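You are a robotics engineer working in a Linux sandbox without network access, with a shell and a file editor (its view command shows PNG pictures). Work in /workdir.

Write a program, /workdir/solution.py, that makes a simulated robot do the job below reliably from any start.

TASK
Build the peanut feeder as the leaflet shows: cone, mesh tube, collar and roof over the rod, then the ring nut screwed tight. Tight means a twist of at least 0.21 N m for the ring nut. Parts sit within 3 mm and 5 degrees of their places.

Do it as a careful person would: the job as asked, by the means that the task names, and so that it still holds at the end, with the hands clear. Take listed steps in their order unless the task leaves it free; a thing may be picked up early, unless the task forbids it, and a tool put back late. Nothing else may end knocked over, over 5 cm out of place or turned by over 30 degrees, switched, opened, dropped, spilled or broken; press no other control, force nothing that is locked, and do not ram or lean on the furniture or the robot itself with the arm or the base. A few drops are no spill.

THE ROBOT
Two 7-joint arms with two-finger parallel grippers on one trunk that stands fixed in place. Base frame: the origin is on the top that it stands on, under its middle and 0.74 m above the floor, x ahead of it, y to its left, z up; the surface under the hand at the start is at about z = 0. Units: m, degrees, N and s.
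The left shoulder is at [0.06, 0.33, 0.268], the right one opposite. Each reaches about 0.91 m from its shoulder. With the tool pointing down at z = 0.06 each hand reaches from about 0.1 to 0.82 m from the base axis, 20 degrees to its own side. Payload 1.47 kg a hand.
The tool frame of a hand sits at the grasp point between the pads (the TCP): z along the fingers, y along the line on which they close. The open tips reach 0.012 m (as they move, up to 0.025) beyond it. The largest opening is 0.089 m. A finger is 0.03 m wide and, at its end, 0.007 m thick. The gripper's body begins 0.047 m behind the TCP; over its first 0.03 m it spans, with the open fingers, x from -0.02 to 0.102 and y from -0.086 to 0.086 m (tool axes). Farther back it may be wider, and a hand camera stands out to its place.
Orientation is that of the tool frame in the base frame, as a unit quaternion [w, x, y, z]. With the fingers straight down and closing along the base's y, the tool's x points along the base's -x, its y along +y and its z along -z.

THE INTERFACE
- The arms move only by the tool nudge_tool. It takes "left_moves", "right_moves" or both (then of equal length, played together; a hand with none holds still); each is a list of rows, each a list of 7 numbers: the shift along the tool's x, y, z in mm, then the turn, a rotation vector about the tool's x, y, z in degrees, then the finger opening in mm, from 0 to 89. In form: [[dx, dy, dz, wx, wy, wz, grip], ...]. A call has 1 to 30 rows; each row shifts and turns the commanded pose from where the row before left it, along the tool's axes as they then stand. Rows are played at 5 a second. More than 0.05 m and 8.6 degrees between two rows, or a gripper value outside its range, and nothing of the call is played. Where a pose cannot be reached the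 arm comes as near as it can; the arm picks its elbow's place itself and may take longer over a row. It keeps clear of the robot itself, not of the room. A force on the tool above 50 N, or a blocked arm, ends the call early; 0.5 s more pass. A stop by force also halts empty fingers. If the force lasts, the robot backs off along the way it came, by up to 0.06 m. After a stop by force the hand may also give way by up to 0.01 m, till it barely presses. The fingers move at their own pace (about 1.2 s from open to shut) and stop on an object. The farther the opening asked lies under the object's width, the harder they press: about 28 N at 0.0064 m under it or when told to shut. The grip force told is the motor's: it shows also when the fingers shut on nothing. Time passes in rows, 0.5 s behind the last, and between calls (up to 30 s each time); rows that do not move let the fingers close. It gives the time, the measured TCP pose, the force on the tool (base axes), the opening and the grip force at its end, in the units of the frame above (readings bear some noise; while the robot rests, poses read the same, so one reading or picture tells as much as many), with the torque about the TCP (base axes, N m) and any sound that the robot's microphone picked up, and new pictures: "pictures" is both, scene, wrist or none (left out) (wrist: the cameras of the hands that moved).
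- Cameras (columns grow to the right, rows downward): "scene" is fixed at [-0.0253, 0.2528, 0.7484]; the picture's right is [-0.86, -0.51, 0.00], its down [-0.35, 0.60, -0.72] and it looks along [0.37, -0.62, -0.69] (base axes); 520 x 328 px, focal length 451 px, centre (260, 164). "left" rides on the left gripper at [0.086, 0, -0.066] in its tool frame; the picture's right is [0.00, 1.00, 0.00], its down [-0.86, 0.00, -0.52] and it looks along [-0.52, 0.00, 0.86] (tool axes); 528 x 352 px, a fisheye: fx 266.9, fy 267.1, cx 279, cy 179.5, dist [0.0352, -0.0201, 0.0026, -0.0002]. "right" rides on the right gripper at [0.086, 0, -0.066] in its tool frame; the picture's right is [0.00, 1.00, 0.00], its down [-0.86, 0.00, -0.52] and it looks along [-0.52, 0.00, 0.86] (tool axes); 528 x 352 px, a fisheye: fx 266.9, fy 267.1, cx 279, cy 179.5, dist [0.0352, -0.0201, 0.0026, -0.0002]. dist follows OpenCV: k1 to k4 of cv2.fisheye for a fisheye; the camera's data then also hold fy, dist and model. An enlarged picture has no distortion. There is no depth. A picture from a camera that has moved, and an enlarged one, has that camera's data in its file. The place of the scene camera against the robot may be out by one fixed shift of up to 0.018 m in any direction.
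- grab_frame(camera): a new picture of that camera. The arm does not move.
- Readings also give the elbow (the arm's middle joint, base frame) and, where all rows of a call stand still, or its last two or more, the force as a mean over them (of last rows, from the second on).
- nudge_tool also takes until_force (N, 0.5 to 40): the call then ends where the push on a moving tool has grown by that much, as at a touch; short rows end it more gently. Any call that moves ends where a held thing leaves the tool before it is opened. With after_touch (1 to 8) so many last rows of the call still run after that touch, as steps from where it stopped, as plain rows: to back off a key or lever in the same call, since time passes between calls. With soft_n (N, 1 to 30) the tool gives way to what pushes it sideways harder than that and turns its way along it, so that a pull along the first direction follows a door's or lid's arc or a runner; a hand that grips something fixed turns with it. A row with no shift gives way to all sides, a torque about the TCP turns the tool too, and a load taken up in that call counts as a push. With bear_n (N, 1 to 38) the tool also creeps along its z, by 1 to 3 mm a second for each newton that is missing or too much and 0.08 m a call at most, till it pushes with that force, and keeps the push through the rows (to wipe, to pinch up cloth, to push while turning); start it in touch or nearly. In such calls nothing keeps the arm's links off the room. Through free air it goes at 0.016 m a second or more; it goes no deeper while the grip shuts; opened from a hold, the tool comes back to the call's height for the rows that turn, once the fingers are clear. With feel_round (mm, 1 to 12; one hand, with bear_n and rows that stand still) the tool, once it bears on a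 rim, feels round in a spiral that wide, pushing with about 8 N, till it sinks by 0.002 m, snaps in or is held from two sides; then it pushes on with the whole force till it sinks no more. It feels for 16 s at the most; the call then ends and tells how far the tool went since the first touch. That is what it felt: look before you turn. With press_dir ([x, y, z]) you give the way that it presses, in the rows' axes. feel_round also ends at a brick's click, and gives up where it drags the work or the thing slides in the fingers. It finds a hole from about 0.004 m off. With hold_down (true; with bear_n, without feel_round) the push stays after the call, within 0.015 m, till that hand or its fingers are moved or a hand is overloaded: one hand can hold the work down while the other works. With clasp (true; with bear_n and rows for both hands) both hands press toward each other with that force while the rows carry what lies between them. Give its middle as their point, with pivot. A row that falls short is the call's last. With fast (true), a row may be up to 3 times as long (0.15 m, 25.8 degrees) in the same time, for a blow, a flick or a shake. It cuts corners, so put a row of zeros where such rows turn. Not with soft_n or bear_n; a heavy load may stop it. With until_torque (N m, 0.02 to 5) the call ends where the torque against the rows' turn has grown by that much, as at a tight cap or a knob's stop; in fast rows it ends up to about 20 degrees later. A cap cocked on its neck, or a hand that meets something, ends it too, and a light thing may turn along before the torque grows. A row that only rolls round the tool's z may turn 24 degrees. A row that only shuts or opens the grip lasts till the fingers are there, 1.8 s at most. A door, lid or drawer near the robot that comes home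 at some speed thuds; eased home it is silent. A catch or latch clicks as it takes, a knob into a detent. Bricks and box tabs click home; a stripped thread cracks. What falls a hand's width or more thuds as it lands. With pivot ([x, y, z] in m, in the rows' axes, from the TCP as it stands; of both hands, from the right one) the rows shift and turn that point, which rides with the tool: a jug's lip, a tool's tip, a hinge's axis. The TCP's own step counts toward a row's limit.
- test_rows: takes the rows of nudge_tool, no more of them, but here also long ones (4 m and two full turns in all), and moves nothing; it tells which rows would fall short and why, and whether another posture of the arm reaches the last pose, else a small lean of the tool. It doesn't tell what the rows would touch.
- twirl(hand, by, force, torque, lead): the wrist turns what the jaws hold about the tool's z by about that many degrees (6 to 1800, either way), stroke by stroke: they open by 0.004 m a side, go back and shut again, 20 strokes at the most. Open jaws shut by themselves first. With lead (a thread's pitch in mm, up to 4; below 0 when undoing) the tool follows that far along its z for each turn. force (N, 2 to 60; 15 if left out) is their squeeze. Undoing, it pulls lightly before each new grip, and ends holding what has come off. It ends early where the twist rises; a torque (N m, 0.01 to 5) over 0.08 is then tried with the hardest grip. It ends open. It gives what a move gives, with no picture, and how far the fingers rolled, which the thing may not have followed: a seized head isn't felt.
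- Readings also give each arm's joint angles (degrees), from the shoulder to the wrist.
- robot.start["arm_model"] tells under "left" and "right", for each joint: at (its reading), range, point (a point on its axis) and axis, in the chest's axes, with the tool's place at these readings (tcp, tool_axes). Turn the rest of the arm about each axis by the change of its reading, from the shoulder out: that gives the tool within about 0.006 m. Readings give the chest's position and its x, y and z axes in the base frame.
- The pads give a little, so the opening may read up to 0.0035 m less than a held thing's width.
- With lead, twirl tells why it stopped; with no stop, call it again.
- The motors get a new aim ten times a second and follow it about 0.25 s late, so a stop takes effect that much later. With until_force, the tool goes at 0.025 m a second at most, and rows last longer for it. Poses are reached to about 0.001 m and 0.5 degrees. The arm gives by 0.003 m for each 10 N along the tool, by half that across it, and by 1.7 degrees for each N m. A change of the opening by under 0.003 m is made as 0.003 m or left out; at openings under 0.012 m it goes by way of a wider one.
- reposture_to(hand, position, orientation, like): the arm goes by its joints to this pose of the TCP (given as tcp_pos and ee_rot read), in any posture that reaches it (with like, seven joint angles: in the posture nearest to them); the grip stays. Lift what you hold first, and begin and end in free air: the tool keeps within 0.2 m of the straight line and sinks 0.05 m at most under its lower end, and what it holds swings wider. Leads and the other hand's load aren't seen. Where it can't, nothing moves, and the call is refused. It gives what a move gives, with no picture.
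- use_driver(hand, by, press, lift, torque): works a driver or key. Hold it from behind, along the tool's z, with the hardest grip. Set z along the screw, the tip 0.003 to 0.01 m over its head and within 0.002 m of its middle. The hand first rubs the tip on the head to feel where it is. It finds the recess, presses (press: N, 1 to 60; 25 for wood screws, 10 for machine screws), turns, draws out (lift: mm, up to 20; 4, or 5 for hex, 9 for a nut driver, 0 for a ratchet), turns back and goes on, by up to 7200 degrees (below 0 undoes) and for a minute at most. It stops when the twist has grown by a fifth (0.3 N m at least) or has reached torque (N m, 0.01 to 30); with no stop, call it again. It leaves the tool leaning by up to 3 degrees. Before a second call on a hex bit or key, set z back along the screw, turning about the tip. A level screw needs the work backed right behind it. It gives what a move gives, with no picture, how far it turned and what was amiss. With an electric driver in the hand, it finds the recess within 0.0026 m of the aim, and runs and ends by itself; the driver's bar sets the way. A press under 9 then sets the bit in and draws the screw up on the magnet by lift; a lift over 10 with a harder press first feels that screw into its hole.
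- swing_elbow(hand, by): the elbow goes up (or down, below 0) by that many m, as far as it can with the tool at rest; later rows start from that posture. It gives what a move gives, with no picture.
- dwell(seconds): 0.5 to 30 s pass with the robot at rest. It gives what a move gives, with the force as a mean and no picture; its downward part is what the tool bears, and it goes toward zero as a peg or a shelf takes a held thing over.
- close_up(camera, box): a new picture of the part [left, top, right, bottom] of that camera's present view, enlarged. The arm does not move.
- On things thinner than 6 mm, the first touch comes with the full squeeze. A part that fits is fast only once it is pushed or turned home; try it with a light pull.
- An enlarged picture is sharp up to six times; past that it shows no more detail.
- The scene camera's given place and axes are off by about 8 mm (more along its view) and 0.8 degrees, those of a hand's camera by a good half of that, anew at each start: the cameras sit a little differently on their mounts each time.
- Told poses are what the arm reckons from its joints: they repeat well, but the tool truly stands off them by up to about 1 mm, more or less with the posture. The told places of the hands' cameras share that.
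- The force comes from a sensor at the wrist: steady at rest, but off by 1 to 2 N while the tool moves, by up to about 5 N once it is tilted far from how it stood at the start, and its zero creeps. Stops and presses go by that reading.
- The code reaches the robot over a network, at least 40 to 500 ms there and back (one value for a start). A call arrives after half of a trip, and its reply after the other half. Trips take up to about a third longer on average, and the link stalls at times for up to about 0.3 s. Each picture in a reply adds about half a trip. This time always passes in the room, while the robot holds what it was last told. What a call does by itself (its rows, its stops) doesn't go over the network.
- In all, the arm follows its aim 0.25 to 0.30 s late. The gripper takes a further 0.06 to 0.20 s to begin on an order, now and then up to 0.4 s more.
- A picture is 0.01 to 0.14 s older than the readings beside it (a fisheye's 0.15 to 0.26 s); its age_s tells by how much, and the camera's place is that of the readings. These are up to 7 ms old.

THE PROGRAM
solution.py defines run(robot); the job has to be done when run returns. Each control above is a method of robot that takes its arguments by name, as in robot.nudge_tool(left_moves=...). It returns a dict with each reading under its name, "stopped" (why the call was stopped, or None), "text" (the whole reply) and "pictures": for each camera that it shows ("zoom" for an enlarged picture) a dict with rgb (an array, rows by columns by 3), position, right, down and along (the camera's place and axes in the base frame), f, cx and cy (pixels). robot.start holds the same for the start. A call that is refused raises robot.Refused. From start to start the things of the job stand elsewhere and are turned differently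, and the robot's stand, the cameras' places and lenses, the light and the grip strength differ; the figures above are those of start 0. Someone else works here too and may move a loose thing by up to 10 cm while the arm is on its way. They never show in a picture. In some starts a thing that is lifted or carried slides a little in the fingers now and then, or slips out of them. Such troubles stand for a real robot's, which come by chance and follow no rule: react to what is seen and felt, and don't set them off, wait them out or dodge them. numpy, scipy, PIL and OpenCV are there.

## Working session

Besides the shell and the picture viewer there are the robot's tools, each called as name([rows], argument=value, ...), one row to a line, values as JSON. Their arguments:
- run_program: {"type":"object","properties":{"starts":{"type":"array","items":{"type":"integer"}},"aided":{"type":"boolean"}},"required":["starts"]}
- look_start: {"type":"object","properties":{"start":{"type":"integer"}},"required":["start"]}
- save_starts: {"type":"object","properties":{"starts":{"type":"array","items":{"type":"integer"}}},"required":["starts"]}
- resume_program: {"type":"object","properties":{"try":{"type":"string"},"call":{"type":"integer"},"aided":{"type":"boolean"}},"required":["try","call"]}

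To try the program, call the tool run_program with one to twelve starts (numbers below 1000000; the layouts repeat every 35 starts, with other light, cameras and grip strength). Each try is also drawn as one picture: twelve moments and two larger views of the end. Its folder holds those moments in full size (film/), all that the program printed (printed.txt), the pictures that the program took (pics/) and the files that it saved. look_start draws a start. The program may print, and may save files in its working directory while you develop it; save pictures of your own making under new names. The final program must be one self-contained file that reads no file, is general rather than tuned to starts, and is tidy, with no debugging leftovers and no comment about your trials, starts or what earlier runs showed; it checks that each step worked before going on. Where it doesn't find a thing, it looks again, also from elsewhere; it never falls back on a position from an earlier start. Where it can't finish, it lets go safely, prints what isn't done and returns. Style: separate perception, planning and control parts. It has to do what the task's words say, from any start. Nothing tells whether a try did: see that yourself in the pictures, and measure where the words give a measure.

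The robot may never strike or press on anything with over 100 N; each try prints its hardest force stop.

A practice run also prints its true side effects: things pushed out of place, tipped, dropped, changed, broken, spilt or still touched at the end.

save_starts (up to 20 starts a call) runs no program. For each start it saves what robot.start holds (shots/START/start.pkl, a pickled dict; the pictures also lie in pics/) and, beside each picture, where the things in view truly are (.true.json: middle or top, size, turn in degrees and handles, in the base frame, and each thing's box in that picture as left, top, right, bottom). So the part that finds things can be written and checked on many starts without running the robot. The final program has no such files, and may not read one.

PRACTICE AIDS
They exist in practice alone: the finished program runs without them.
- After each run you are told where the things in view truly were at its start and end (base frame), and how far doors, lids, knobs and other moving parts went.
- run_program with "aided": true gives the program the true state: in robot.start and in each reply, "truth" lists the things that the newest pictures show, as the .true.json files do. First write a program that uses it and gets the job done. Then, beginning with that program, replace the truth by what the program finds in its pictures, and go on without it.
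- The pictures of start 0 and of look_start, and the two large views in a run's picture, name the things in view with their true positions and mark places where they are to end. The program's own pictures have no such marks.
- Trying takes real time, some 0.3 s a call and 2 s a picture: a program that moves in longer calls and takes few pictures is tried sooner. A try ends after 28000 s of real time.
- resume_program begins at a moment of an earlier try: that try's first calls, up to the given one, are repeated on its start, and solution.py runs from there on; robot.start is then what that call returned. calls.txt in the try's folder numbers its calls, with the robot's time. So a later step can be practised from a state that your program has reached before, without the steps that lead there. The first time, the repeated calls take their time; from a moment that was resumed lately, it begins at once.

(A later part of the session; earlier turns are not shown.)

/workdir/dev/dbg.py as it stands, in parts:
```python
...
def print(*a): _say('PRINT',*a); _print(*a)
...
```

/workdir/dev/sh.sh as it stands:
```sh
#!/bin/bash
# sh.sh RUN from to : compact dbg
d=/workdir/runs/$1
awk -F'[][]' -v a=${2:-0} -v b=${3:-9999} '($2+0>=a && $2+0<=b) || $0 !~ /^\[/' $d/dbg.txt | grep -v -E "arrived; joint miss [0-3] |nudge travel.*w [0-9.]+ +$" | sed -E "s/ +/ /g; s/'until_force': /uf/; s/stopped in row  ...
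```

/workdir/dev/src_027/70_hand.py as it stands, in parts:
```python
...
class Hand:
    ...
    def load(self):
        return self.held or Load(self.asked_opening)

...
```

run_program(starts=[22,3,8,34,27,19,29,17], aided=true)

```text
start 22: the program ran to its end; ended at 606 s after 225 calls; force stops 0; side effects: none; picture: runs/027_start22/film.png
truly, at the start (base frame, m): feeder dish middle [0.188, -0.229, 0.079], turned 88.0 degrees; feeder cone middle [0.146, 0.026, 0.017], turned 166.0 degrees; mesh tube middle [0.23, -0.018, 0.055], turned 65.0 degrees; tube collar middle [0.42, -0.115, 0.012], turned 1.0 degrees; feeder roof middle [0.386, -0.282, 0.018], turned 1.0 degrees; ring nut middle [0.165, -0.382, 0.007], turned -149.0 degrees; peanut feeder leaflet middle [0.599, -0.05, 0.133], turned -90.0 degrees
truly, at the end (base frame, m): feeder dish middle [0.186, -0.228, 0.079], turned 88.0 degrees; feeder cone middle [0.187, -0.228, 0.021], turned 22.0 degrees; mesh tube middle [0.187, -0.229, 0.059], turned 34.0 degrees; tube collar middle [0.187, -0.228, 0.118], turned -58.0 degrees; feeder roof middle [0.386, -0.282, 0.018], turned 1.0 degrees; ring nut middle [0.165, -0.382, 0.007], turned -149.0 degrees; bending jig leaflet middle [0.589, 0.5, 0.133], turned -90.0 degrees
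Trying again to put on the cone: the cone stops +14.8 mm from its seat.
Trying again to put on the cone: no safe way for the arm.
Trying again to put on the cone: no safe way for the arm.
Trying again to put on the collar: no safe way for the arm.
Trying again to put on the collar: no safe way for the arm.
Trying again to put on the collar: no safe way for the arm.
Trying again to put on the collar: no safe way for the arm.
Trying again to put on the collar: no safe way for the arm.
Trying again to put on the collar: no safe way for the arm.
Trying again to put on the collar: no safe way for the arm.
Trying again to put on the collar: no safe way for the arm.
Trying again to put on the collar: no safe way for the arm.
Trying again to put on the collar: no safe way for the arm.
Trying again to put on the collar: no safe way for the arm.
Trying again to put on the collar: no safe way for the arm.
Stopped: could not put on the collar. Not done: put on the collar, put on the roof, put on the ring nut, tighten the nut.

start 3: the program ran to its end; ended at 998 s after 479 calls; force stops 0; side effects: none; picture: runs/027_start3/film.png
truly, at the start (base frame, m): feeder dish middle [0.183, -0.182, 0.079], turned -94.0 degrees; feeder cone middle [0.383, -0.266, 0.017], turned 6.0 degrees; mesh tube middle [0.342, -0.173, 0.055], turned -157.0 degrees; tube collar middle [0.342, -0.579, 0.012], turned 64.0 degrees; feeder roof middle [0.423, -0.398, 0.018], turned 61.0 degrees; ring nut middle [0.253, -0.571, 0.007], turned 8.0 degrees; peanut feeder leaflet middle [0.635, -0.188, 0.133], turned -92.0 degrees
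truly, at the end (base frame, m): feeder dish middle [0.182, -0.185, 0.079], turned -122.0 degrees; feeder cone middle [0.182, -0.185, 0.021], turned 55.0 degrees; mesh tube middle [0.182, -0.185, 0.059], turned -92.0 degrees; tube collar middle [0.182, -0.185, 0.118], turned 25.0 degrees; feeder roof middle [0.182, -0.185, 0.132], turned 106.0 degrees; ring nut middle [0.182, -0.185, 0.17], turned -77.0 degrees; bending pin middle [0.315, 0.458, 0.028], turned -90.0 degrees; brass roller middle [0.385, 0.486, 0.028], turned -90.0 degrees; bending pin middle [0.315, 0.508, 0.028], turned -90.0 degrees; brass roller middle [0.45, 0.486, 0.028], turned -90.0 degrees; bending jig leaflet middle [0.639, 0.35, 0.133], turned -90.0 degrees; wire guide middle [0.36, 0.605, 0.025], turned -90.0 degrees; bow former middle [0.435, 0.61, 0.028], turned -90.0 degrees
Trying again to put on the cone: the cone stops +8.1 mm from its seat.
Trying again to put on the cone: no safe way for the arm.
Trying again to put on the cone: the cone slipped out of the fingers.
Trying again to put on the cone: the fingers missed the cone.
Trying again to put on the cone: the fingers missed the cone.
Trying again to put on the cone: the fingers missed the cone.
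Trying again to put on the cone: the fingers missed the cone.
Trying again to put on the cone: the fingers missed the cone.
Trying again to put on the roof: the roof slipped out of the fingers.
Trying again to put on the ring nut: the ring nut slipped out of the fingers.
Trying again to put on the ring nut: the ring nut slipped out of the fingers.
The feeder is built; the nut was tightened with 0.32 N m.

start 8: the program ran to its end; ended at 632 s after 315 calls; force stops 0; side effects: none; picture: runs/027_start8/film.png
truly, at the start (base frame, m): feeder dish middle [0.382, -0.354, 0.079], turned -53.0 degrees; feeder cone middle [0.133, -0.081, 0.017], turned 33.0 degrees; mesh tube middle [0.34, -0.163, 0.055], turned -151.0 degrees; tube collar middle [0.193, -0.516, 0.012], turned 90.0 degrees; feeder roof middle [0.353, -0.584, 0.018], turned 163.0 degrees; ring nut middle [0.454, -0.707, 0.007], turned 50.0 degrees; peanut feeder leaflet middle [0.609, -0.32, 0.133], turned -88.0 degrees; bending jig leaflet middle [0.639, 0.25, 0.133], turned -90.0 degrees
truly, at the end (base frame, m): feeder dish middle [0.384, -0.355, 0.079], turned -161.0 degrees; feeder cone middle [0.383, -0.355, 0.021], turned 156.0 degrees; mesh tube middle [0.384, -0.354, 0.059], turned 41.0 degrees; feeder roof middle [0.384, -0.355, 0.132], turned 84.0 degrees; ring nut middle [0.384, -0.355, 0.17], turned 3.0 degrees; bending pin middle [0.315, 0.358, 0.028], turned -90.0 degrees; brass roller middle [0.385, 0.386, 0.028], turned -90.0 degrees; bending pin middle [0.315, 0.408, 0.028], turned -90.0 degrees; brass roller middle [0.45, 0.386, 0.028], turned -90.0 degrees; peanut feeder leaflet middle [0.609, -0.32, 0.133], turned -88.0 degrees; stop block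 middle [0.3, 0.505, 0.025], turned -90.0 degrees; bow former middle [0.435, 0.51, 0.028], turned -90.0 degrees; bending jig leaflet middle [0.639, 0.25, 0.133], turned -90.0 degrees
Trying again to put on the ring nut: the ring nut slipped out of the fingers.
The feeder is built; the nut was tightened with 0.34 N m.

start 34: the program ran to its end; ended at 502 s after 177 calls; force stops 0; side effects: none; picture: runs/027_start34/film.png
truly, at the start (base frame, m): feeder dish middle [0.243, -0.356, 0.079], turned 160.0 degrees; feeder cone middle [0.269, -0.147, 0.017], turned 93.0 degrees; mesh tube middle [0.093, -0.161, 0.055], turned 109.0 degrees; tube collar middle [0.367, -0.515, 0.012], turned 102.0 degrees; feeder roof middle [0.243, -0.553, 0.018], turned -19.0 degrees; ring nut middle [0.433, -0.598, 0.007], turned 119.0 degrees; peanut feeder leaflet middle [0.568, -0.221, 0.133], turned -94.0 degrees
truly, at the end (base frame, m): feeder dish middle [0.243, -0.356, 0.079], turned 160.0 degrees; feeder cone middle [0.243, -0.357, 0.021], turned 64.0 degrees; mesh tube middle [0.244, -0.356, 0.059], turned 3.0 degrees; tube collar middle [0.244, -0.356, 0.118], turned 86.0 degrees; feeder roof middle [0.243, -0.356, 0.132], turned -80.0 degrees; ring nut middle [0.438, -0.633, 0.007], turned -96.0 degrees; bending jig leaflet middle [0.589, 0.35, 0.133], turned -90.0 degrees; bending pin middle [0.265, 0.458, 0.028], turned -90.0 degrees; brass roller middle [0.335, 0.486, 0.028], turned -90.0 degrees; brass roller middle [0.4, 0.486, 0.028], turned -90.0 degrees; bending pin middle [0.265, 0.508, 0.028], turned -90.0 degrees; wire guide middle [0.31, 0.605, 0.025], turned -90.0 degrees; bow former middle [0.385, 0.61, 0.028], turned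 -90.0 degrees; stop block middle [0.25, 0.605, 0.025], turned -90.0 degrees
Trying again to put on the ring nut: the ring nut slipped out of the fingers.
Trying again to put on the ring nut: no safe way for the arm.
Trying again to put on the ring nut: no safe way for the arm.
Trying again to put on the ring nut: no safe way for the arm.
Trying again to put on the ring nut: no safe way for the arm.
Trying again to put on the ring nut: no safe way for the arm.
Trying again to put on the ring nut: no safe way for the arm.
Trying again to put on the ring nut: no safe way for the arm.
Trying again to put on the ring nut: no safe way for the arm.
Trying again to put on the ring nut: no safe way for the arm.
Trying again to put on the ring nut: no safe way for the arm.
Trying again to put on the ring nut: no safe way for the arm.
Stopped: could not put on the ring nut. Not done: put on the ring nut, tighten the nut.

start 27: the program ran to its end; ended at 694 s after 311 calls; force stops 0; side effects: none; picture: runs/027_start27/film.png
truly, at the start (base frame, m): feeder dish middle [0.277, -0.544, 0.079], turned 16.0 degrees; feeder cone middle [0.054, -0.421, 0.017], turned -17.0 degrees; mesh tube middle [0.286, -0.285, 0.055], turned -43.0 degrees; tube collar middle [0.214, -0.4, 0.012], turned -167.0 degrees; feeder roof middle [0.057, -0.547, 0.018], turned 103.0 degrees; ring nut middle [0.398, -0.75, 0.007], turned -11.0 degrees; bending jig leaflet middle [0.539, 0.15, 0.133], turned -90.0 degrees; peanut feeder leaflet middle [0.507, -0.395, 0.133], turned -84.0 degrees; brass roller middle [0.35, 0.286, 0.028], turned -90.0 degrees; brass roller middle [0.285, 0.286, 0.028], turned -90.0 degrees; bending pin middle [0.215, 0.258, 0.028],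 turned -90.0 degrees
truly, at the end (base frame, m): feeder dish middle [0.28, -0.545, 0.079], turned -110.0 degrees; mesh tube middle [0.279, -0.545, 0.059], turned 100.0 degrees; tube collar middle [0.28, -0.545, 0.118], turned -68.0 degrees; feeder roof middle [0.279, -0.545, 0.132], turned -114.0 degrees; ring nut middle [0.28, -0.545, 0.17], turned -35.0 degrees; brass roller middle [0.35, 0.286, 0.028], turned -90.0 degrees; brass roller middle [0.285, 0.286, 0.028], turned -90.0 degrees; bow former middle [0.335, 0.41, 0.028], turned -90.0 degrees; wire guide middle [0.26, 0.405, 0.025], turned -90.0 degrees; bending pin middle [0.215, 0.308, 0.028], turned -90.0 degrees; bending pin middle [0.215, 0.258, 0.028], turned -90.0 degrees; stop block middle [0.2, 0.405, 0.025], turned -90.0 degrees; bending jig leaflet middle [0.539, 0.15, 0.133], turned -90.0 degrees; peanut feeder leaflet middle [0.507, -0.395, 0.133], turned -84.0 degrees
Trying again to put on the cone: the hand did not get through (fell short).
The feeder is built; the nut was tightened with 0.36 N m.

start 19: the program ran to its end; ended at 521 s after 268 calls; force stops 0; side effects: none; picture: runs/027_start19/film.png
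truly, at the start (base frame, m): feeder dish middle [0.432, -0.309, 0.079], turned 1.0 degrees; feeder cone middle [0.382, -0.177, 0.017], turned 85.0 degrees; mesh tube middle [0.258, -0.226, 0.055], turned 5.0 degrees; tube collar middle [0.144, -0.419, 0.012], turned 163.0 degrees; feeder roof middle [0.334, -0.483, 0.018], turned 177.0 degrees; ring nut middle [0.177, -0.269, 0.007], turned -163.0 degrees; peanut feeder leaflet middle [0.632, -0.302, 0.133], turned -86.0 degrees
truly, at the end (base frame, m): feeder dish middle [0.433, -0.309, 0.079], turned -67.0 degrees; feeder cone middle [0.433, -0.309, 0.021], turned 168.0 degrees; mesh tube middle [0.433, -0.309, 0.059], turned 161.0 degrees; tube collar middle [0.433, -0.31, 0.118], turned -10.0 degrees; feeder roof middle [0.433, -0.309, 0.132], turned 153.0 degrees; ring nut middle [0.433, -0.309, 0.17], turned -107.0 degrees; bending pin middle [0.315, 0.458, 0.028], turned -90.0 degrees; peanut feeder leaflet middle [0.632, -0.302, 0.133], turned -86.0 degrees; brass roller middle [0.385, 0.486, 0.028], turned -90.0 degrees; bending pin middle [0.315, 0.508, 0.028], turned -90.0 degrees; brass roller middle [0.45, 0.486, 0.028], turned -90.0 degrees; bending jig leaflet middle [0.639, 0.35, 0.133], turned -90.0 degrees; wire guide middle [0.36, 0.605, 0.025], turned -90.0 degrees; bow former middle [0.435, 0.61, 0.028], turned -90.0 degrees
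The feeder is built; the nut was tightened with 0.33 N m.

start 29: the program ran to its end; ended at 424 s after 166 calls; force stops 0; side effects: none; picture: runs/027_start29/film.png
truly, at the start (base frame, m): feeder dish middle [0.433, -0.102, 0.079], turned -100.0 degrees; feeder cone middle [0.214, 0.003, 0.017], turned -72.0 degrees; mesh tube middle [0.473, 0.037, 0.055], turned 86.0 degrees; tube collar middle [0.218, -0.108, 0.012], turned -107.0 degrees; feeder roof middle [0.335, -0.314, 0.018], turned 81.0 degrees; ring nut middle [0.205, -0.309, 0.007], turned -150.0 degrees; peanut feeder leaflet middle [0.638, -0.144, 0.133], turned -91.0 degrees
truly, at the end (base frame, m): feeder dish middle [0.433, -0.104, 0.079], turned -100.0 degrees; feeder cone middle [0.433, -0.103, 0.021], turned 93.0 degrees; mesh tube middle [0.432, -0.104, 0.059], turned 70.0 degrees; tube collar middle [0.433, -0.104, 0.118], turned -32.0 degrees; feeder roof middle [0.433, -0.103, 0.132], turned -113.0 degrees; ring nut middle [0.205, -0.309, 0.007], turned -150.0 degrees; bending pin middle [0.315, 0.558, 0.028], turned -90.0 degrees; bending jig leaflet middle [0.639, 0.45, 0.133], turned -90.0 degrees; brass roller middle [0.385, 0.586, 0.028], turned -90.0 degrees; peanut feeder leaflet middle [0.638, -0.144, 0.133], turned -91.0 degrees; brass roller middle [0.45, 0.586, 0.028], turned -90.0 degrees; bending pin middle [0.315, 0.608, 0.028], turned -90.0 degrees
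Trying again to put on the cone: the cone is not where it was.
Trying again to put on the ring nut: no safe way for the arm.
Trying again to put on the ring nut: no safe way for the arm.
Trying again to put on the ring nut: no safe way for the arm.
Trying again to put on the ring nut: no safe way for the arm.
Trying again to put on the ring nut: no safe way for the arm.
Trying again to put on the ring nut: no safe way for the arm.
Trying again to put on the ring nut: no safe way for the arm.
Trying again to put on the ring nut: no safe way for the arm.
Trying again to put on the ring nut: no safe way for the arm.
Trying again to put on the ring nut: no safe way for the arm.
Trying again to put on the ring nut: no safe way for the arm.
Trying again to put on the ring nut: no safe way for the arm.
Stopped: could not put on the ring nut. Not done: put on the ring nut, tighten the nut.

start 17: the program ran to its end; ended at 528 s after 271 calls; force stops 0; side effects: none; picture: runs/027_start17/film.png
truly, at the start (base frame, m): feeder dish middle [0.22, -0.362, 0.079], turned 58.0 degrees; feeder cone middle [0.159, -0.213, 0.017], turned -1.0 degrees; mesh tube middle [0.42, -0.259, 0.055], turned -89.0 degrees; tube collar middle [0.322, -0.192, 0.012], turned 161.0 degrees; feeder roof middle [0.44, -0.547, 0.018], turned -51.0 degrees; ring nut middle [0.419, -0.331, 0.007], turned -176.0 degrees; peanut feeder leaflet middle [0.585, -0.214, 0.133], turned -89.0 degrees
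truly, at the end (base frame, m): feeder dish middle [0.22, -0.363, 0.079], turned 11.0 degrees; feeder cone middle [0.221, -0.363, 0.021], turned -102.0 degrees; mesh tube middle [0.22, -0.363, 0.059], turned -47.0 degrees; tube collar middle [0.22, -0.363, 0.118], turned 144.0 degrees; feeder roof middle [0.221, -0.363, 0.132], turned 172.0 degrees; ring nut middle [0.22, -0.363, 0.17], turned 51.0 degrees; bending pin middle [0.315, 0.458, 0.028], turned -90.0 degrees; brass roller middle [0.385, 0.486, 0.028], turned -90.0 degrees; bending pin middle [0.315, 0.508, 0.028], turned -90.0 degrees; brass roller middle [0.45, 0.486, 0.028], turned -90.0 degrees; bending jig leaflet middle [0.639, 0.35, 0.133], turned -90.0 degrees; wire guide middle [0.36, 0.605, 0.025], turned -90.0 degrees; stop block middle [0.3, 0.605, 0.025], turned -90.0 degrees; bow former middle [0.435, 0.61, 0.028], turned -90.0 degrees
The feeder is built; the nut was tightened with 0.41 N m.
```

```bash
cd /workdir && bash dev/sh.sh 027_start22 25 170 150 | grep -E "PRINT|NOWAY|route|arrived|STOP|repos" | cut -c1-170 | head -60; cd dev; OMP_NUM_THREADS=1 python3 nw.py 027_start22 | head -8
```

```text
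[25] arrived; joint miss 4 [ 65. -13. -24. 112. -3. 105. 5.]
[26] route to [324.0,-205.0,219.0,9.0,37.0,0.0] cost 2.0 min 2.0 slack 24 cpu 6
[28] route to [49.0,85.0,197.0,150.0,35.0,0.0] cost 6.1 min 6.1 slack 9 SWING cpu 11
[29] repos swing_through<travel<hover_over 0 t 68.1 p [324.0,-204.1,218.9] F [-0.2,0.1,-0.4] Tz 0.05 w 14.3 
[30] repos swing_through<travel<hover_over 0 t 69.5 p [324.0,-204.1,218.8] F [0.0,0.1,-0.4] Tz 0.06 w 14.3 
[31] repos swing_through<travel<hover_over 0 t 70.6 p [324.0,-204.1,218.9] F [0.2,0.2,-0.4] Tz 0.07 w 14.3 
[32] repos swing_through<travel<hover_over 0 t 71.9 p [324.0,-204.1,218.9] F [0.2,0.2,-0.6] Tz 0.06 w 14.3 
[34] arrived; joint miss 18 [ 81. 12. 25. 111. -28. 87. -34.]
[42] route to [349.0,-182.0,254.0,15.0,35.0,0.0] cost 0.4 min 0.4 slack 42 cpu 12
[45] route to [195.0,-226.0,233.0,15.0,35.0,0.0] cost 1.8 min 1.7 slack 35 SWING cpu 14
[46] repos swing_through<travel<thread 0 t 107.2 p [349.2,-182.9,254.1] F [0.1,-0.3,-0.2] Tz 0.01 w 16.5 
[47] repos swing_through<travel<thread 0 t 108.4 p [348.9,-182.8,254.1] F [0.1,0.1,-0.4] Tz 0.04 w 16.5 
[48] repos swing_through<travel<thread 0 t 109.6 p [349.1,-182.8,253.7] F [0.1,0.1,-0.3] Tz 0.04 w 16.5 
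[55] lower<lower_to_seat<thread 27 {uf7} t 127.2 p [190.9,-227.8,64.7] F [-0.1,-0.8,1.1] Tz 0.02 w 16.5 STOP27 the force on the tool changed by as muc
[60] lower<lower_to_seat<thread 6 {uf7} t 133.8 p [191.5,-227.1,65.0] F [0.4,-0.5,0.8] Tz 0.02 w 16.5 STOP6 the force on the tool changed by as much a
[65] lower<lower_to_seat<thread 6 {uf7} t 140.3 p [188.5,-227.3,65.3] F [0.5,0.1,0.2] Tz 0.01 w 16.5 STOP6 the force on the tool changed by as much as
[66] PRINT Trying again to put on the cone: the cone stops +14.8 mm from its seat.
[67] route to [297.0,-149.0,274.0,35.0,28.0,0.0] cost 3.2 min 2.9 slack 33 cpu 19
[70] NOWAY from [ 0.298 -0.148 0.273 34.901 27.577 -0.185] [ 137. 34. -115. 119. 20. 104. -24.] min cost 307.6 [ 0.185 -0.228 0.232 -105. 27.615 -0.07
[70] PRINT Trying again to put on the cone: no safe way for the arm.
[70] route to [305.0,-141.0,232.0,30.0,25.0,0.0] cost 0.5 min 0.5 slack 44 cpu 22
[74] lower<lay_aside<add 14 {uf3} t 164.3 p [304.8,-140.9,48.8] F [0.3,-0.1,0.5] Tz 0.01 w 16.5 STOP9 the force on the tool changed by as much as was 
[76] route to [346.0,-104.0,299.0,38.0,12.0,0.0] cost 0.9 min 0.9 slack 42 cpu 23
[79] route to [386.0,-60.0,197.0,45.0,35.0,0.0] cost 2.9 min 2.9 slack 43 cpu 29
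[88] route to [354.0,-224.0,253.0,0.0,35.0,0.0] cost 0.5 min 0.5 slack 54 cpu 30
[91] route to [192.0,-225.0,232.0,15.0,35.0,0.0] cost 2.2 min 2.2 slack 37 cpu 31
[99] lower<lower_to_seat<thread 8 {uf7} t 220.0 p [194.0,-225.9,50.4] F [0.1,-0.1,0.1] Tz 0.03 w 18.0 STOP7 the force on the tool changed by as much a
[101] NOWAY from [ 0.194 -0.225 0.198 14.978 35.187 0.29 ] [ 142. 52. -125. 146. 27. 107. -25.] min cost 3.4 [ 0.128 -0.096 0.214 -65.135 -30. 0. ]
[101] PRINT Trying again to put on the cone: no safe way for the arm.
[101] route to [302.0,-130.0,319.0,39.0,25.0,0.0] cost 2.1 min 2.1 slack 36 cpu 34
[104] route to [285.0,-128.0,196.0,45.0,42.0,0.0] cost 16.9 min 16.9 slack 47 cpu 39
[110] route to [271.0,-140.0,333.0,45.0,20.0,0.0] cost 4.8 min 4.1 slack 35 cpu 42
[112] route to [258.0,-0.0,189.0,30.0,20.0,0.0] cost 1.0 min 1.0 slack 36 cpu 47
[121] route to [318.0,-91.0,300.0,45.0,32.0,0.0] cost 1.6 min 1.6 slack 38 cpu 48
[124] route to [189.0,-226.0,297.0,0.0,20.0,-0.0] cost 1.1 min 1.0 slack 36 cpu 49
[131] lower<lower_to_seat<thread 17 {uf7} t 296.8 p [181.8,-227.8,128.4] F [-0.3,0.6,0.5] Tz 0.04 w 54.8 STOP16 the force on the tool changed by as mu
[133] route to [235.0,-148.0,240.0,-120.0,-17.0,0.0] cost 3.9 min 3.3 slack 3 SWING cpu 53
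[134] repos swing_through<travel<view 0 t 302.0 p [181.2,-228.6,190.9] F [0.0,0.3,-0.4] Tz 0.03 w 71.3 
[135] repos swing_through<travel<view 0 t 303.1 p [181.1,-228.7,190.9] F [-0.2,0.0,-0.5] Tz 0.02 w 71.3 
[136] arrived; joint miss 4 [ 145. 73. -125. 136. 37. 107. 116.]
[137] route to [434.0,-89.0,196.0,60.0,10.0,0.0] cost 2.2 min 2.2 slack -2 cpu 58
[147] route to [268.0,-80.0,256.0,60.0,35.0,0.0] cost 2.1 min 2.1 slack 45 cpu 59
[150] route to [187.0,-227.0,225.0,0.0,10.0,0.0] cost 1.4 min 1.1 slack 23 cpu 60
[151] arrived; joint miss 8 [ 154. 78. -145. 156. 32. 108. -13.]
[158] lower<lower_to_seat<thread 10 {uf7} t 359.6 p [187.9,-227.7,147.1] F [-0.1,0.4,-0.3] Tz 0.02 w 18.0 STOP9 the force on the tool changed by as mu
[160] NOWAY from [ 0.188 -0.228 0.196 -0.074 10.098 -0.467] [ 154. 80. -141. 160. 36. 105. -14.] min cost 3.3 [ 0.165 -0.085 0.265 -80.104 -30. 0. ]
[160] PRINT Trying again to put on the collar: no safe way for the arm.
[160] route to [302.0,-130.0,319.0,39.0,25.0,0.0] cost 2.1 min 2.1 slack 31 cpu 63
[166] route to [290.0,-119.0,319.0,42.0,25.0,0.0] cost 2.1 min 2.1 slack 43 cpu 76
{'arm and furniture': 44, 'hand and furniture': 196, 'hand and parts': 66, 'hand and its work': 288, 'hand and table': 815, 'hand and column': 221, 'hand and upper arm': 193, 'joints': 106}
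cost 307.6 [   0.185   -0.228    0.232 -105.      27.615   -0.071] [   0.185   -0.228    0.05  -105.      27.615   -0.071]
    {'least': -37, 'arm and furniture': -37} [ 125.   88. -156.  162.   46.  124.   49.] {'least': -39, 'arm and furniture': -39}
    {'least': -46, 'arm and furniture': -46} [ 123.   90. -153.  156.   58.  123.   74.] {'least': -1000, 'arm and furniture': -16, 'hand and column': -56, 'hand and upper arm': -55, 'joints': -77}
    {'least': -38, 'arm and furniture': -38} [ 125.  100. -166.  168.   42.  126.   66.] {'least': -1000, 'arm and furniture': -27, 'hand and column': -65, 'hand and upper arm': -49, 'joints': -80}
    {'least': -1, 'arm and furniture': -1} [ 144.   97. -170.  170.   39.  114.   81.] {'least': -1000, 'hand and column': -35, 'hand and upper arm': -56, 'joints': -95}
cost 308.1 [ 0.187 -0.226  0.232 90.    27.615 -0.071] [ 0.187 -0.226  0.05  90.    27.615 -0.071]
    {'least': -36, 'arm and furniture': 4, 'joints': -36} [ 184.   63. -138.  152.   12.   95.  -68.] {'least': -40, 'arm and furniture': 4, 'joints': -40}
```

```bash
cd /workdir && bash dev/sh.sh 027_start29 125 140 150 | grep -E "PRINT|NOWAY|route|arrived|STOP|repos" | cut -c1-170 | head -20; cd dev; OMP_NUM_THREADS=1 python3 nw.py 027_start29 | head -12;  cd ..; bash dev/sh.sh 027_start34 125 150 150 | grep -E "PRINT|NOWAY|route|arrived|STOP|repos|room|set_f" | cut -c1-170 | head -20; cd dev; OMP_NUM_THREADS=1 python3 nw.py 027_start34 | head -12
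```

```text
[128] lower<lower_to_seat<thread 9 {uf7} t 301.5 p [431.3,-103.2,160.1] F [0.4,-0.4,0.6] Tz 0.0 w 23.6 STOP9 the force on the tool changed by as much 
[130] route to [479.0,-102.0,312.0,180.0,-5.0,0.0] cost 0.0 min 0.0 slack 42 cpu 41
[132] NOWAY from [ 0.478 -0.102 0.312 180.109 -5.044 -0.12 ] [ 52. 3. -25. 99. 4. 83. -154.] min cost 8.9 [ 0.119 -0.158 0.196 -240.406 45. 0. ]
[132] PRINT Trying again to put on the ring nut: no safe way for the arm.
[132] route to [320.0,-292.0,285.0,9.0,25.0,0.0] cost 1.7 min 1.2 slack 40 cpu 47
[135] NOWAY from [ 0.322 -0.292 0.284 8.708 24.79 -0.083] [ 25. -21. -14. 126. -3. 99. 4.] min cost 8.9 [ 0.12 -0.16 0.196 -240.605 45. 0. ]
[135] PRINT Trying again to put on the ring nut: no safe way for the arm.
[135] route to [320.0,-294.0,285.0,8.0,25.0,0.0] cost 1.7 min 1.2 slack 44 cpu 54
[138] NOWAY from [ 0.32 -0.294 0.285 8.237 24.788 -0.069] [ 25. -21. -14. 126. -3. 99. 4.] min cost 8.9 [ 0.12 -0.16 0.196 -240.65 45. 0. ]
[138] PRINT Trying again to put on the ring nut: no safe way for the arm.
[138] route to [320.0,-293.0,285.0,8.0,25.0,0.0] cost 1.7 min 1.2 slack 44 cpu 61
{'arm and furniture': 124, 'hand and furniture': 143, 'hand and parts': 66, 'hand and its work': 288, 'hand and table': 944, 'hand and column': 352, 'hand and upper arm': 215, 'joints': 53}
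cost 8.9 [   0.119   -0.158    0.196 -240.406   45.       0.   ] [   0.198   -0.297    0.029 -240.406   45.       0.   ]
    {'least': -1000} [ 53.  -4. -26. 108.   3.  73. -85.] {'least': -1000}
    {'least': -1000} [ 53.  -4. -26. 108.   3.  73. -85.] {'least': -1000}
    {'least': -1000} [ 53.  -4. -26. 108.   3.  73. -85.] {'least': -1000}
    {'least': -1000} [ 53.  -4. -26. 108.   3.  73. -85.] {'least': -1000}
cost 319.0 [  0.241  -0.373   0.196 -60.406  25.      0.   ] [  0.203  -0.305   0.029 -60.406  25.      0.   ]
    {'least': -1000} [ 53.  -4. -26. 108.   3.  73. -85.] {'least': -1000, 'arm and furniture': -42}
    {'least': -1000} [ 53.  -4. -26. 108.   3.  73. -85.] {'least': -1000, 'arm and furniture': -42}
    {'least': -1000} [ 53.  -4. -26. 108.   3.  73. -85.] {'least': -1000, 'arm and furniture': -42}
    {'least': -1000} [ 53.  -4. -26. 108.   3.  73. -85.] {'least': -1000, 'arm and furniture': -42}
cost 319.4 [   0.241   -0.373    0.196 -240.406  -25.       0.   ] [   0.203   -0.305    0.029 -240.406  -25.       0.   ]
[127] lower<lower_to_seat<thread 9 {uf7} t 277.4 p [245.1,-356.0,160.0] F [0.0,0.2,0.9] Tz 0.0 w 24.1 STOP9 the force on the tool changed by as much a
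[128] set_fingers<release<thread 1 t 278.8 p [243.6,-355.7,160.1] F [0.2,0.0,0.3] Tz 0.0 w 39.9 
[129] route to [253.0,-356.0,313.0,-15.0,7.0,0.0] cost 0.8 min 0.8 slack 42 cpu 38
[131] route to [433.0,-520.0,194.0,90.0,25.0,0.0] cost 20.1 min 20.1 slack 66 cpu 44
[138] reach_in<pick<fetch 10 {uf3} t 307.7 p [432.5,-596.4,25.9] F [0.7,0.5,1.0] Tz -0.06 w 59.2 STOP9 the force on the tool changed by as much as was
[140] set_fingers<pick<fetch 1 t 310.4 p [432.6,-597.3,29.6] F [0.6,0.1,2.7] Tz -0.06 w 37.4 
[141] rise<pick<fetch 11 t 311.5 p [431.7,-596.4,45.2] F [0.5,0.4,0.3] Tz -0.03 w 0.0 STOP2 the held thing left the tool; the commanded pose is now th
[142] set_fingers<release<check_hold 1 t 312.9 p [431.6,-596.5,45.2] F [0.7,0.4,0.4] Tz -0.05 w 16.1 
[142] PRINT Trying again to put on the ring nut: the ring nut slipped out of the fingers.
[143] route to [371.0,-551.0,295.0,-36.0,-12.0,0.0] cost 1.2 min 1.2 slack 28 cpu 45
[146] NOWAY from [ 0.372 -0.55 0.295 -35.616 -11.762 -0.202] [-29. -28. -6. 136. -4. 61. 4.] min cost 322.0 [ 0.391 -0.628 0.196 -185.705 15. 0. ]
[146] PRINT Trying again to put on the ring nut: no safe way for the arm.
[146] route to [330.0,-543.0,271.0,-39.0,-25.0,0.0] cost 1.7 min 1.7 slack 28 cpu 60
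[149] NOWAY from [ 0.33 -0.543 0.271 -38.804 -24.868 0.315] [-32. -47. -6. 157. -7. 45. 6.] min cost 321.9 [ 0.39 -0.629 0.196 -185.234 15. 0. ]
[149] PRINT Trying again to put on the ring nut: no safe way for the arm.
[149] route to [330.0,-543.0,271.0,-39.0,-25.0,0.0] cost 1.7 min 1.7 slack 47 cpu 71
{'arm and furniture': 59, 'hand and furniture': 27, 'hand and parts': 66, 'hand and its work': 288, 'hand and table': 891, 'hand and column': 268, 'hand and upper arm': 170, 'joints': 127}
cost 322.0 [   0.391   -0.628    0.196 -185.705   15.       0.   ] [   0.436   -0.633    0.028 -185.705   15.       0.   ]
    {'least': -42, 'hand and furniture': -42} [-39. -15.   2. 128.  -2.  66.  51.] {'least': -1000, 'arm and furniture': -33, 'hand and furniture': -53}
    {'least': -52, 'arm and furniture': -30, 'hand and furniture': -52} [-66. -10.  20. 136.  19.  43. 127.] {'least': -53, 'arm and furniture': -31, 'hand and furniture': -53}
    {'least': -44, 'hand and furniture': -44} [-45. -18.   4. 141.  -0.  56.  56.] {'least': -1000, 'arm and furniture': -31, 'hand and furniture': -53}
    {'least': -40, 'hand and furniture': -40} [-38. -17.   1. 124.  -2.  71.  51.] {'least': -1000, 'arm and furniture': -33, 'hand and furniture': -53}
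cost 322.0 [  0.391  -0.628   0.196  -5.705 -15.      0.   ] [  0.436  -0.633   0.028  -5.705 -15.      0.   ]
    {'least': -52, 'arm and furniture': -30, 'hand and furniture': -52} [-20. -11. -25. 137.   7.  41. -44.] {'least': -53, 'arm and furniture': -31, 'hand and furniture': -53}
    {'least': -52, 'arm and furniture': -30, 'hand and furniture': -52} [ -8. -12. -36. 137.   3.  41. -41.] {'least': -53, 'arm and furniture': -31, 'hand and furniture': -53}
    {'least': -52, 'arm and furniture': -30, 'hand and furniture': -52} [-16. -11. -29. 137.   6.  41. -43.] {'least': -53, 'arm and furniture': -31, 'hand and furniture': -53}
    {'least': -36, 'arm and furniture': -15, 'hand and furniture': -36} [-22. -19. -23. 137.   3.  48. -40.] {'least': -53, 'arm and furniture': -31, 'hand and furniture': -53}
cost 322.6 [ 0.412 -0.63   0.195 -5.705 -8.     0.   ] [ 0.436 -0.633  0.027 -5.705 -8.     0.   ]
```

```bash
cd /workdir && bash dev/sh.sh 027_start3 22 175 150 | grep -E "PRINT|NOWAY|route|set_f|STOP|fit" | awk '/fit <lambda>/{if($1!=p){if(l)print l; l=$0; b=0}; p=$1; for(i=1;i<=NF;i++) if($i=="match" && $(i+1)>b){b=$(i+1); l=$0}; next} {if(l)print l; l=""; p=""; print}' | cut -c1-135 | head -90
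```

```text
[23] fit <lambda> dish [183.2,-183.1,-0.0] match 0.87 err [0.4,-1.1,-0.0] tilt 0.1/0
[23] route to [203.0,-159.0,257.0,50.0,12.0,0.0] cost 0.8 min 0.8 slack 59 cpu 5
[25] fit <lambda> dish [182.6,-183.6,-0.0] match 0.82 err [-0.3,-1.5,-0.0] tilt 0.1/0
[25] route to [251.0,-240.0,243.0,-40.0,25.0,0.0] cost 0.0 min 0.0 slack 66 cpu 6
[27] fit <lambda> dish [181.4,-182.4,-0.0] match 0.85 err [-1.6,-0.4,-0.0] tilt 0.0/0
[27] fit calibrate dish [181.4,-184.6,0.3] match 0.78 err [-1.4,-2.6,0.3] tilt 0.1/0
[27] fit calibrate collar [337.7,-578.5,-0.3] match 0.93 err [-4.3,0.5,-0.3] tilt 0.1/0
[27] fit calibrate ring nut [245.5,-552.4,11.7] match 0.86 err [-4.6,-0.1,-0.1] tilt 104.2/104 yaw 9/8.0
[27] fit calibrate cone [380.2,-270.9,-0.2] match 0.98 err [-2.7,-4.8,-0.7] tilt 0.3/0
[27] fit calibrate roof [422.3,-402.4,0.2] match 0.96 err [-0.6,-4.3,0.2] tilt 0.4/0
[27] fit calibrate mesh tube [338.4,-178.0,-0.3] match 0.69 err [-3.3,-4.3,-0.3] tilt 0.8/0
[27] fit calibrate dish [181.4,-183.8,0.1] match 0.85 err [-1.3,-1.9,0.1] tilt 0.2/0
[27] route to [350.0,-382.0,197.0,-105.0,35.0,0.0] cost 1.2 min 1.2 slack 66 cpu 11
[31] fit <lambda> cone [381.1,-265.5,-0.6] match 0.94 err [-1.9,0.6,-1.1] tilt 0.2/0
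[35] set_fingers<pick<fetch 1 t 74.0 p [379.3,-271.2,46.3] F [0.0,0.1,0.2] Tz 0.01 w 16.8 
[36] route to [111.0,-36.0,258.0,115.0,35.0,0.0] cost 0.8 min 0.8 slack 46 cpu 12
[40] fit <lambda> dish [184.5,-183.8,0.3] match 0.82 err [1.9,-1.1,0.3] tilt 0.6/0
[40] route to [190.0,-187.0,232.0,-30.0,35.0,0.0] cost 1.8 min 1.8 slack 44 cpu 12
[43] fit measure_over_rod cone [185.9,-181.8,188.7] match 0.96 err [-0.3,-1.4,0.1] tilt 3.5/3
[43] fit measure_over_rod dish [182.8,-182.3,-0.1] match 0.74 err [0.2,-0.8,-0.1] tilt 0.4/0
[48] lower<lower_to_seat<thread 10 {uf7} t 106.9 p [187.0,-184.5,59.7] F [-0.2,-0.2,1.2] Tz 0.01 w 16.8 STOP3 the force on the tool cha
[50] fit measure_over_rod cone [184.7,-183.1,33.3] match 0.81 err [0.5,-0.9,-0.2] tilt 0.8/1
[50] fit measure_over_rod dish [184.0,-182.4,0.4] match 0.75 err [0.2,-0.7,0.4] tilt 0.3/0
[54] lower<lower_to_seat<thread 9 {uf7} t 113.7 p [188.8,-185.7,59.0] F [0.4,0.4,0.6] Tz 0.01 w 16.8 STOP3 the force on the tool change
[56] fit measure_over_rod cone [185.1,-184.1,32.5] match 0.81 err [-0.8,-0.2,-0.0] tilt 0.2/0
[56] fit measure_over_rod dish [184.8,-183.4,0.4] match 0.74 err [-0.4,-0.8,0.4] tilt 0.6/0
[60] lower<lower_to_seat<thread 10 {uf7} t 120.3 p [188.7,-186.2,59.1] F [0.6,0.2,0.1] Tz 0.01 w 16.8 STOP3 the force on the tool chang
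[61] PRINT Trying again to put on the cone: the cone stops +8.1 mm from its seat.
[62] route to [251.0,-277.0,232.0,-55.0,32.0,0.0] cost 0.5 min 0.5 slack 44 cpu 18
[65] fit <lambda> dish [182.4,-184.4,0.2] match 0.87 err [-2.4,-0.6,0.2] tilt 0.2/0
[65] NOWAY from [ 0.251 -0.278 0.231 -54.989 32.414 0.153] [ -1. -40. -10. 152. 18. 90. 45.] min cost 307.2 [ 0.179 -0.186 0.232 -150. 
[65] PRINT Trying again to put on the cone: no safe way for the arm.
[65] route to [202.0,-20.0,232.0,0.0,30.0,0.0] cost 1.3 min 1.3 slack 66 cpu 22
[66] travel<lay_aside<add 13 t 134.6 p [202.6,-19.0,231.1] F [-0.4,-0.1,0.2] Tz 0.01 w 0.0 STOP13 the held thing left the tool; the com
[67] set_fingers<release<check_hold 1 t 135.8 p [202.7,-19.1,231.2] F [-0.3,-0.2,0.0] Tz 0.0 w 16.0 
[67] PRINT Trying again to put on the cone: the cone slipped out of the fingers.
[67] route to [194.0,-31.0,305.0,66.0,0.0,0.0] cost 0.0 min 0.0 slack 66 cpu 23
[70] fit <lambda> cone [233.1,-34.8,21.3] match 0.97 err [0.3,-1.5,0.9] tilt 112.7/113
[70] route to [354.0,-32.0,193.0,1.0,35.0,0.0] cost 14.6 min 14.6 slack 66 cpu 35
[74] fit <lambda> cone [232.6,-34.7,20.4] match 0.82 err [-0.2,-1.2,-0.0] tilt 113.1/113
[78] set_fingers<pick<fetch 1 t 168.6 p [241.7,-33.9,31.6] F [-0.4,-0.3,0.3] Tz -0.01 w 42.4 
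[79] set_fingers<pick<fetch 1 t 170.0 p [241.6,-33.9,31.6] F [-0.5,-0.1,0.0] Tz -0.01 w 65.7 
[79] PRINT Trying again to put on the cone: the fingers missed the cone.
[80] route to [239.0,-46.0,305.0,58.0,0.0,0.0] cost 0.0 min 0.0 slack 66 cpu 35
[83] fit <lambda> cone [232.7,-35.6,21.5] match 0.97 err [-0.0,-1.3,1.1] tilt 112.7/113
[83] route to [354.0,-33.0,193.0,1.0,35.0,0.0] cost 14.6 min 14.6 slack 66 cpu 48
[87] fit <lambda> cone [232.4,-34.4,20.5] match 0.84 err [-0.4,0.1,0.1] tilt 113.0/113
[91] set_fingers<pick<fetch 1 t 205.1 p [241.9,-34.5,31.9] F [-0.1,0.1,0.6] Tz 0.02 w 42.4 
[92] set_fingers<pick<fetch 1 t 206.3 p [241.9,-34.5,31.8] F [-0.1,0.0,0.3] Tz 0.02 w 65.7 
[92] PRINT Trying again to put on the cone: the fingers missed the cone.
[93] route to [239.0,-45.0,305.0,58.0,0.0,0.0] cost 0.0 min 0.0 slack 66 cpu 49
[96] fit <lambda> cone [233.0,-36.6,21.3] match 0.95 err [0.2,-2.1,0.9] tilt 112.8/113
[96] route to [354.0,-33.0,193.0,2.0,35.0,0.0] cost 14.6 min 14.6 slack 66 cpu 61
[100] fit <lambda> cone [233.3,-35.2,20.3] match 0.83 err [0.5,-0.6,-0.2] tilt 113.0/113
[104] set_fingers<pick<fetch 1 t 240.9 p [243.1,-35.3,31.5] F [-0.4,0.0,0.3] Tz 0.01 w 42.4 
[105] set_fingers<pick<fetch 1 t 242.1 p [243.1,-35.3,31.4] F [-0.3,0.1,0.0] Tz 0.02 w 65.7 
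[105] PRINT Trying again to put on the cone: the fingers missed the cone.
[106] route to [240.0,-46.0,305.0,57.0,0.0,0.0] cost 0.0 min 0.0 slack 66 cpu 62
[109] fit <lambda> cone [233.2,-37.5,21.5] match 0.96 err [-0.6,-1.8,1.1] tilt 112.8/113
[109] route to [354.0,-32.0,193.0,2.0,35.0,0.0] cost 14.6 min 14.6 slack 66 cpu 76
[113] fit <lambda> cone [233.2,-36.4,20.6] match 0.84 err [-0.6,-0.6,0.1] tilt 113.0/113
[117] set_fingers<pick<fetch 1 t 278.4 p [242.4,-36.6,31.5] F [-0.3,-0.4,0.3] Tz -0.01 w 42.4 
[118] set_fingers<pick<fetch 1 t 279.9 p [242.4,-36.6,31.4] F [-0.3,-0.3,0.1] Tz -0.01 w 65.7 
[118] PRINT Trying again to put on the cone: the fingers missed the cone.
[119] route to [240.0,-47.0,305.0,57.0,0.0,0.0] cost 0.0 min 0.0 slack 66 cpu 77
[122] fit <lambda> cone [233.4,-38.3,21.4] match 0.97 err [-0.4,-1.3,1.0] tilt 112.8/113
[122] route to [354.0,-30.0,193.0,4.0,35.0,0.0] cost 14.6 min 14.6 slack 66 cpu 88
[126] fit <lambda> cone [233.4,-37.0,20.6] match 0.84 err [-0.4,0.1,0.2] tilt 113.0/113
[130] set_fingers<pick<fetch 1 t 313.8 p [241.9,-36.1,31.6] F [-0.3,0.0,0.3] Tz 0.02 w 42.4 
[131] set_fingers<pick<fetch 1 t 315.2 p [241.9,-36.1,31.5] F [-0.4,0.0,0.2] Tz 0.01 w 65.7 
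[131] PRINT Trying again to put on the cone: the fingers missed the cone.
[132] route to [240.0,-47.0,305.0,57.0,0.0,0.0] cost 0.0 min 0.0 slack 66 cpu 89
[135] fit <lambda> cone [233.6,-37.9,21.3] match 0.95 err [-0.2,-2.0,0.9] tilt 112.8/113
[135] route to [355.0,-31.0,193.0,3.0,35.0,0.0] cost 14.6 min 14.6 slack 66 cpu 101
[139] fit <lambda> cone [233.5,-36.7,20.9] match 0.84 err [-0.3,-0.7,0.4] tilt 113.0/113
[143] set_fingers<pick<fetch 1 t 349.6 p [243.2,-36.4,32.1] F [-0.6,-0.4,0.4] Tz 0.01 w 42.8 
[144] route to [287.0,-35.0,209.0,0.0,-40.0,0.0] cost 5.8 min 5.8 slack 62 cpu 102
[148] lower<lay_aside<fetch 14 {uf3} t 367.8 p [286.5,-34.8,27.6] F [-0.8,0.4,1.0] Tz -0.02 w 42.4 STOP10 the force on the tool changed
[149] set_fingers<release<lay_aside 1 t 369.0 p [286.5,-34.9,27.6] F [-0.4,0.2,0.4] Tz -0.01 w 58.4 
[150] route to [295.0,-45.0,305.0,50.0,0.0,0.0] cost 0.0 min 0.0 slack 57 cpu 102
[153] fit <lambda> cone [299.3,-37.7,-0.3] match 0.96 err [-0.6,-2.5,-0.8] tilt 0.5/0
[153] route to [411.0,-8.0,197.0,15.0,35.0,0.0] cost 0.5 min 0.5 slack 66 cpu 109
[157] fit <lambda> cone [300.0,-36.8,-0.2] match 0.94 err [0.1,-1.8,-0.7] tilt 0.4/0
[161] set_fingers<pick<fetch 1 t 398.0 p [307.9,-35.4,45.2] F [-0.2,-0.1,0.3] Tz 0.02 w 18.1 
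[162] route to [119.0,-76.0,231.0,120.0,35.0,0.0] cost 0.4 min 0.4 slack 42 cpu 110
[165] fit <lambda> dish [185.8,-184.6,0.3] match 0.87 err [1.2,0.2,0.3] tilt 0.6/0
[165] route to [193.0,-188.0,231.0,-30.0,35.0,-0.0] cost 0.8 min 0.8 slack 44 cpu 111
[168] fit measure_over_rod cone [187.5,-181.3,188.2] match 0.97 err [0.8,-1.2,-0.4] tilt 3.4/3
[168] fit measure_over_rod dish [184.2,-183.9,-0.1] match 0.76 err [-0.6,-0.2,-0.1] tilt 0.3/0
[173] lower<lower_to_seat<thread 9 {uf7} t 428.0 p [190.6,-186.7,50.8] F [-0.5,-0.1,1.5] Tz 0.01 w 16.8 STOP8 the force on the tool cha
```

```bash
cd /workdir && python3 - <<'E'
import pickle,glob,numpy as np
n=0
for r in ['027_start22','025_start12','027_start27','027_start3']:
    L=pickle.load(open(f'runs/{r}/log.pkl','rb'))
    for i,(nm,kw,rep) in enumerate(L):
        if nm=='reposture_to':
            p=[x for x in L[:i] if 'time' in x[2]][-1][2]
            print(r,i,'step %.0f'%np.abs(np.subtract(rep['right_joint angles'],p['right_joint angles'])).max(),'miss',np.subtract(rep['right_joint angles'],kw['like']).round(1),'dt %.1f'%(rep['time']-p['time']))
            t=rep['text']
print(t[:600])
E
grep -h "room" runs/027_start34/dbg.txt runs/027_start8/dbg.txt; bash dev/sh.sh 027_start27 20 45 150 | grep -v "fit <lambda>" | tail -22;  bash dev/sh.sh 027_start29 20 36 150 | tail -12
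```

```text
027_start22 10 step 8 miss [ 1.   0.9 -0.2  0.  -0.9 -0.1  0.8] dt 2.9
027_start22 20 step 15 miss [-0.   0.2  0.1 -0.1  0.   0.   0.1] dt 2.5
027_start22 21 step 14 miss [-0.4 -0.2  0.1 -0.1  0.2  0.2 -0.2] dt 1.3
027_start22 22 step 19 miss [-0.6 -0.1  0.5 -0.1  0.2  0.1 -0.1] dt 1.4
027_start22 23 step 20 miss [-1.3 -0.2  1.2  0.1  0.3 -0.2 -0.3] dt 1.3
027_start22 24 step 33 miss [-3.1 -0.   3.   0.1  0.3 -0.1 -0.5] dt 1.7
027_start22 29 step 0 miss [ 15.   -0.4 -14.7   0.   -0.6  -0.1   0.6] dt 7.4
027_start22 30 step 17 miss [ 2.6 -0.1 -2.5  0.  -0.2  0.   0.1] dt 1.4
027_start22 31 step 0 miss [ 12.2  -0.1 -12.    0.   -0.4  -0.    0.4] dt 1.1
027_start22 32 step 0 miss [ 17.1  -0.2 -16.8   0.   -0.6  -0.1   0.6] dt 1.3
027_start22 46 step 58 miss [-9.9 -0.9 10.3  0.3 -0.6 -0.   0.6] dt 4.2
027_start22 47 step 14 miss [-4.2 -2.3  5.2  0.  -1.3 -0.2  1.8] dt 1.2
027_start22 48 step 12 miss [-0.3 -1.   0.8 -0.  -0.5 -0.1  0.9] dt 1.2
027_start22 134 step 10 miss [-4.   2.6  2.4 -0.3  1.7  2.1 -3.2] dt 2.2
027_start22 135 step 2 miss [-15.4   9.1   9.9  -1.4   6.9   7.9 -12.1] dt 1.1
025_start12 92 step 14 miss [-1.3  0.2  1.  -0.1  0.3  0.1 -0.4] dt 4.3
025_start12 93 step 12 miss [-0.3  0.1  0.2 -0.1  0.   0.1 -0.1] dt 1.2
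025_start12 177 step 13 miss [-1.   0.   0.7 -0.1  0.4 -0.  -0.4] dt 3.4
025_start12 178 step 5 miss [-0.7  0.1  0.5  0.   0.3 -0.1 -0.3] dt 1.1
027_start3 349 step 16 miss [-0.3 -0.1  0.2 -0.   0.1  0.1 -0.3] dt 2.5
027_start3 350 step 16 miss [-0.5 -0.2  0.3 -0.1  0.1  0.2 -0.3] dt 1.1
027_start3 351 step 8 miss [-2.4 -0.4  1.5 -0.1  1.   0.3 -1.6] dt 1.0
time: 804.2
left_tcp_pos: [0.3497, 0.3301, 0.3593]
left_ee_rot: [0.0, -0.174, 0.985, 0.001]
left_contact_force: [-0.3, -0.1, -0.2]
left_ft_torque: [0.03, -0.04, 0.0]
left_grip_width: 0.0888
left_finger_force: 0.1
left_joint angles: [12.3, -36.6, -8.2, 127.2, -5.0, 89.1, -154.2]
left_elbow: [-0.068, 0.3661, 0.5337]
right_tcp_pos: [0.1634, -0.1738, 0.3116]
right_ee_rot: [-0.001, 0.946, -0.323, 0.002]
right_contact_force: [-0.3, 0.1, 0.1]
right_ft_torque: [-0.01, -0.06, -0.01]
right_grip_width: 0.03
right_finger_force: 26.0
right_joint angles: [38.9, -61.0, 9.5, 146.2, 8.1, 94.2, 81.9]
right_elbo
[11] room -0.648 0.695 [([0.465, -0.215], -3), ([0.49, 0.37], -2)]
[24] room -0.648 0.69 [([0.465, -0.215], -4), ([0.49, 0.365], -1)]
[15] room -0.748 0.755 [([0.51, -0.32], 4), ([0.535, 0.275], 0)]
[22] room -0.743 0.74 [([0.505, -0.325], 0), ([0.535, 0.26], 2)]
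[23] route to [155.0,-655.0,302.0,-73.0,-12.0,0.0] cost 0.8 min 0.8 slack 66 cpu 7
[28] route to [170.0,-451.0,311.0,-47.0,0.0,0.0] cost 0.5 min 0.5 slack 66 cpu 8
[33] route to [-17.0,-542.0,196.0,-120.0,42.0,0.0] cost 3.0 min 3.0 slack 55 cpu 12
[36] go<pick<fetch 6 {uf10} t 81.9 p [33.0,-454.4,83.3] F [0.4,0.4,-0.2] Tz 0.01 w 37.7 
[38] go<pick<fetch 1 t 83.8 p [38.9,-445.7,69.7] F [0.1,0.1,0.2] Tz 0.0 w 37.7 
[39] go<reach_in<pick 7 {uf8} t 86.2 p [48.6,-431.4,52.2] F [0.0,-0.3,-0.2] Tz 0.02 w 37.7 
[39] PRINT Trying again to put on the cone: the hand did not get through (fell short).
[40] rise<travel<view 9 t 89.1 p [38.4,-449.0,196.5] F [0.0,0.0,-0.5] Tz 0.0 w 37.7 
[40] route to [78.0,-510.0,399.0,-74.0,12.0,0.0] cost 2.0 min 2.0 slack 37 cpu 12
[43] route to [25.0,-527.0,197.0,-105.0,35.0,0.0] cost 3.3 min 3.1 slack 66 cpu 17
[24] arrived; joint miss 6 [-12. -72. -11. 149. -11. 103. 21.]
[26] fit <lambda> collar [217.7,-107.0,0.0] match 0.68 err [-0.3,1.0,0.0] tilt 0.1/0
[27] fit <lambda> mesh tube [380.2,143.2,0.1] match 0.01 err [-92.7,106.2,0.1] tilt 0.0/0
[27] route to [285.0,-121.0,196.0,-60.0,42.0,0.0] cost 1.1 min 1.1 slack 28 cpu 10
[30] go<pick<fetch 6 {uf10} t 72.5 p [233.8,-33.9,83.5] F [0.0,0.0,0.0] Tz -0.03 w 37.6 
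[31] fit <lambda> cone [215.9,2.9,-0.2] match 0.02 err [50.9,-27.1,-0.7] tilt 0.0/0
[31] PRINT Trying again to put on the cone: the cone is not where it was.
[32] rise<travel<view 7 t 75.5 p [244.2,-51.8,196.4] F [0.0,0.2,-0.4] Tz -0.03 w 37.6 
[32] route to [209.0,-11.0,308.0,65.0,0.0,0.0] cost 0.0 min 0.0 slack 66 cpu 11
[35] fit <lambda> cone [165.1,30.4,-0.2] match 0.94 err [0.1,0.4,-0.7] tilt 0.0/0
[35] route to [303.0,67.0,196.0,15.0,42.0,0.0] cost 1.1 min 1.1 slack 50 cpu 14
[36] arrived; joint miss 5 [29. 32. 24. 86. 12. 99. 37.]
```

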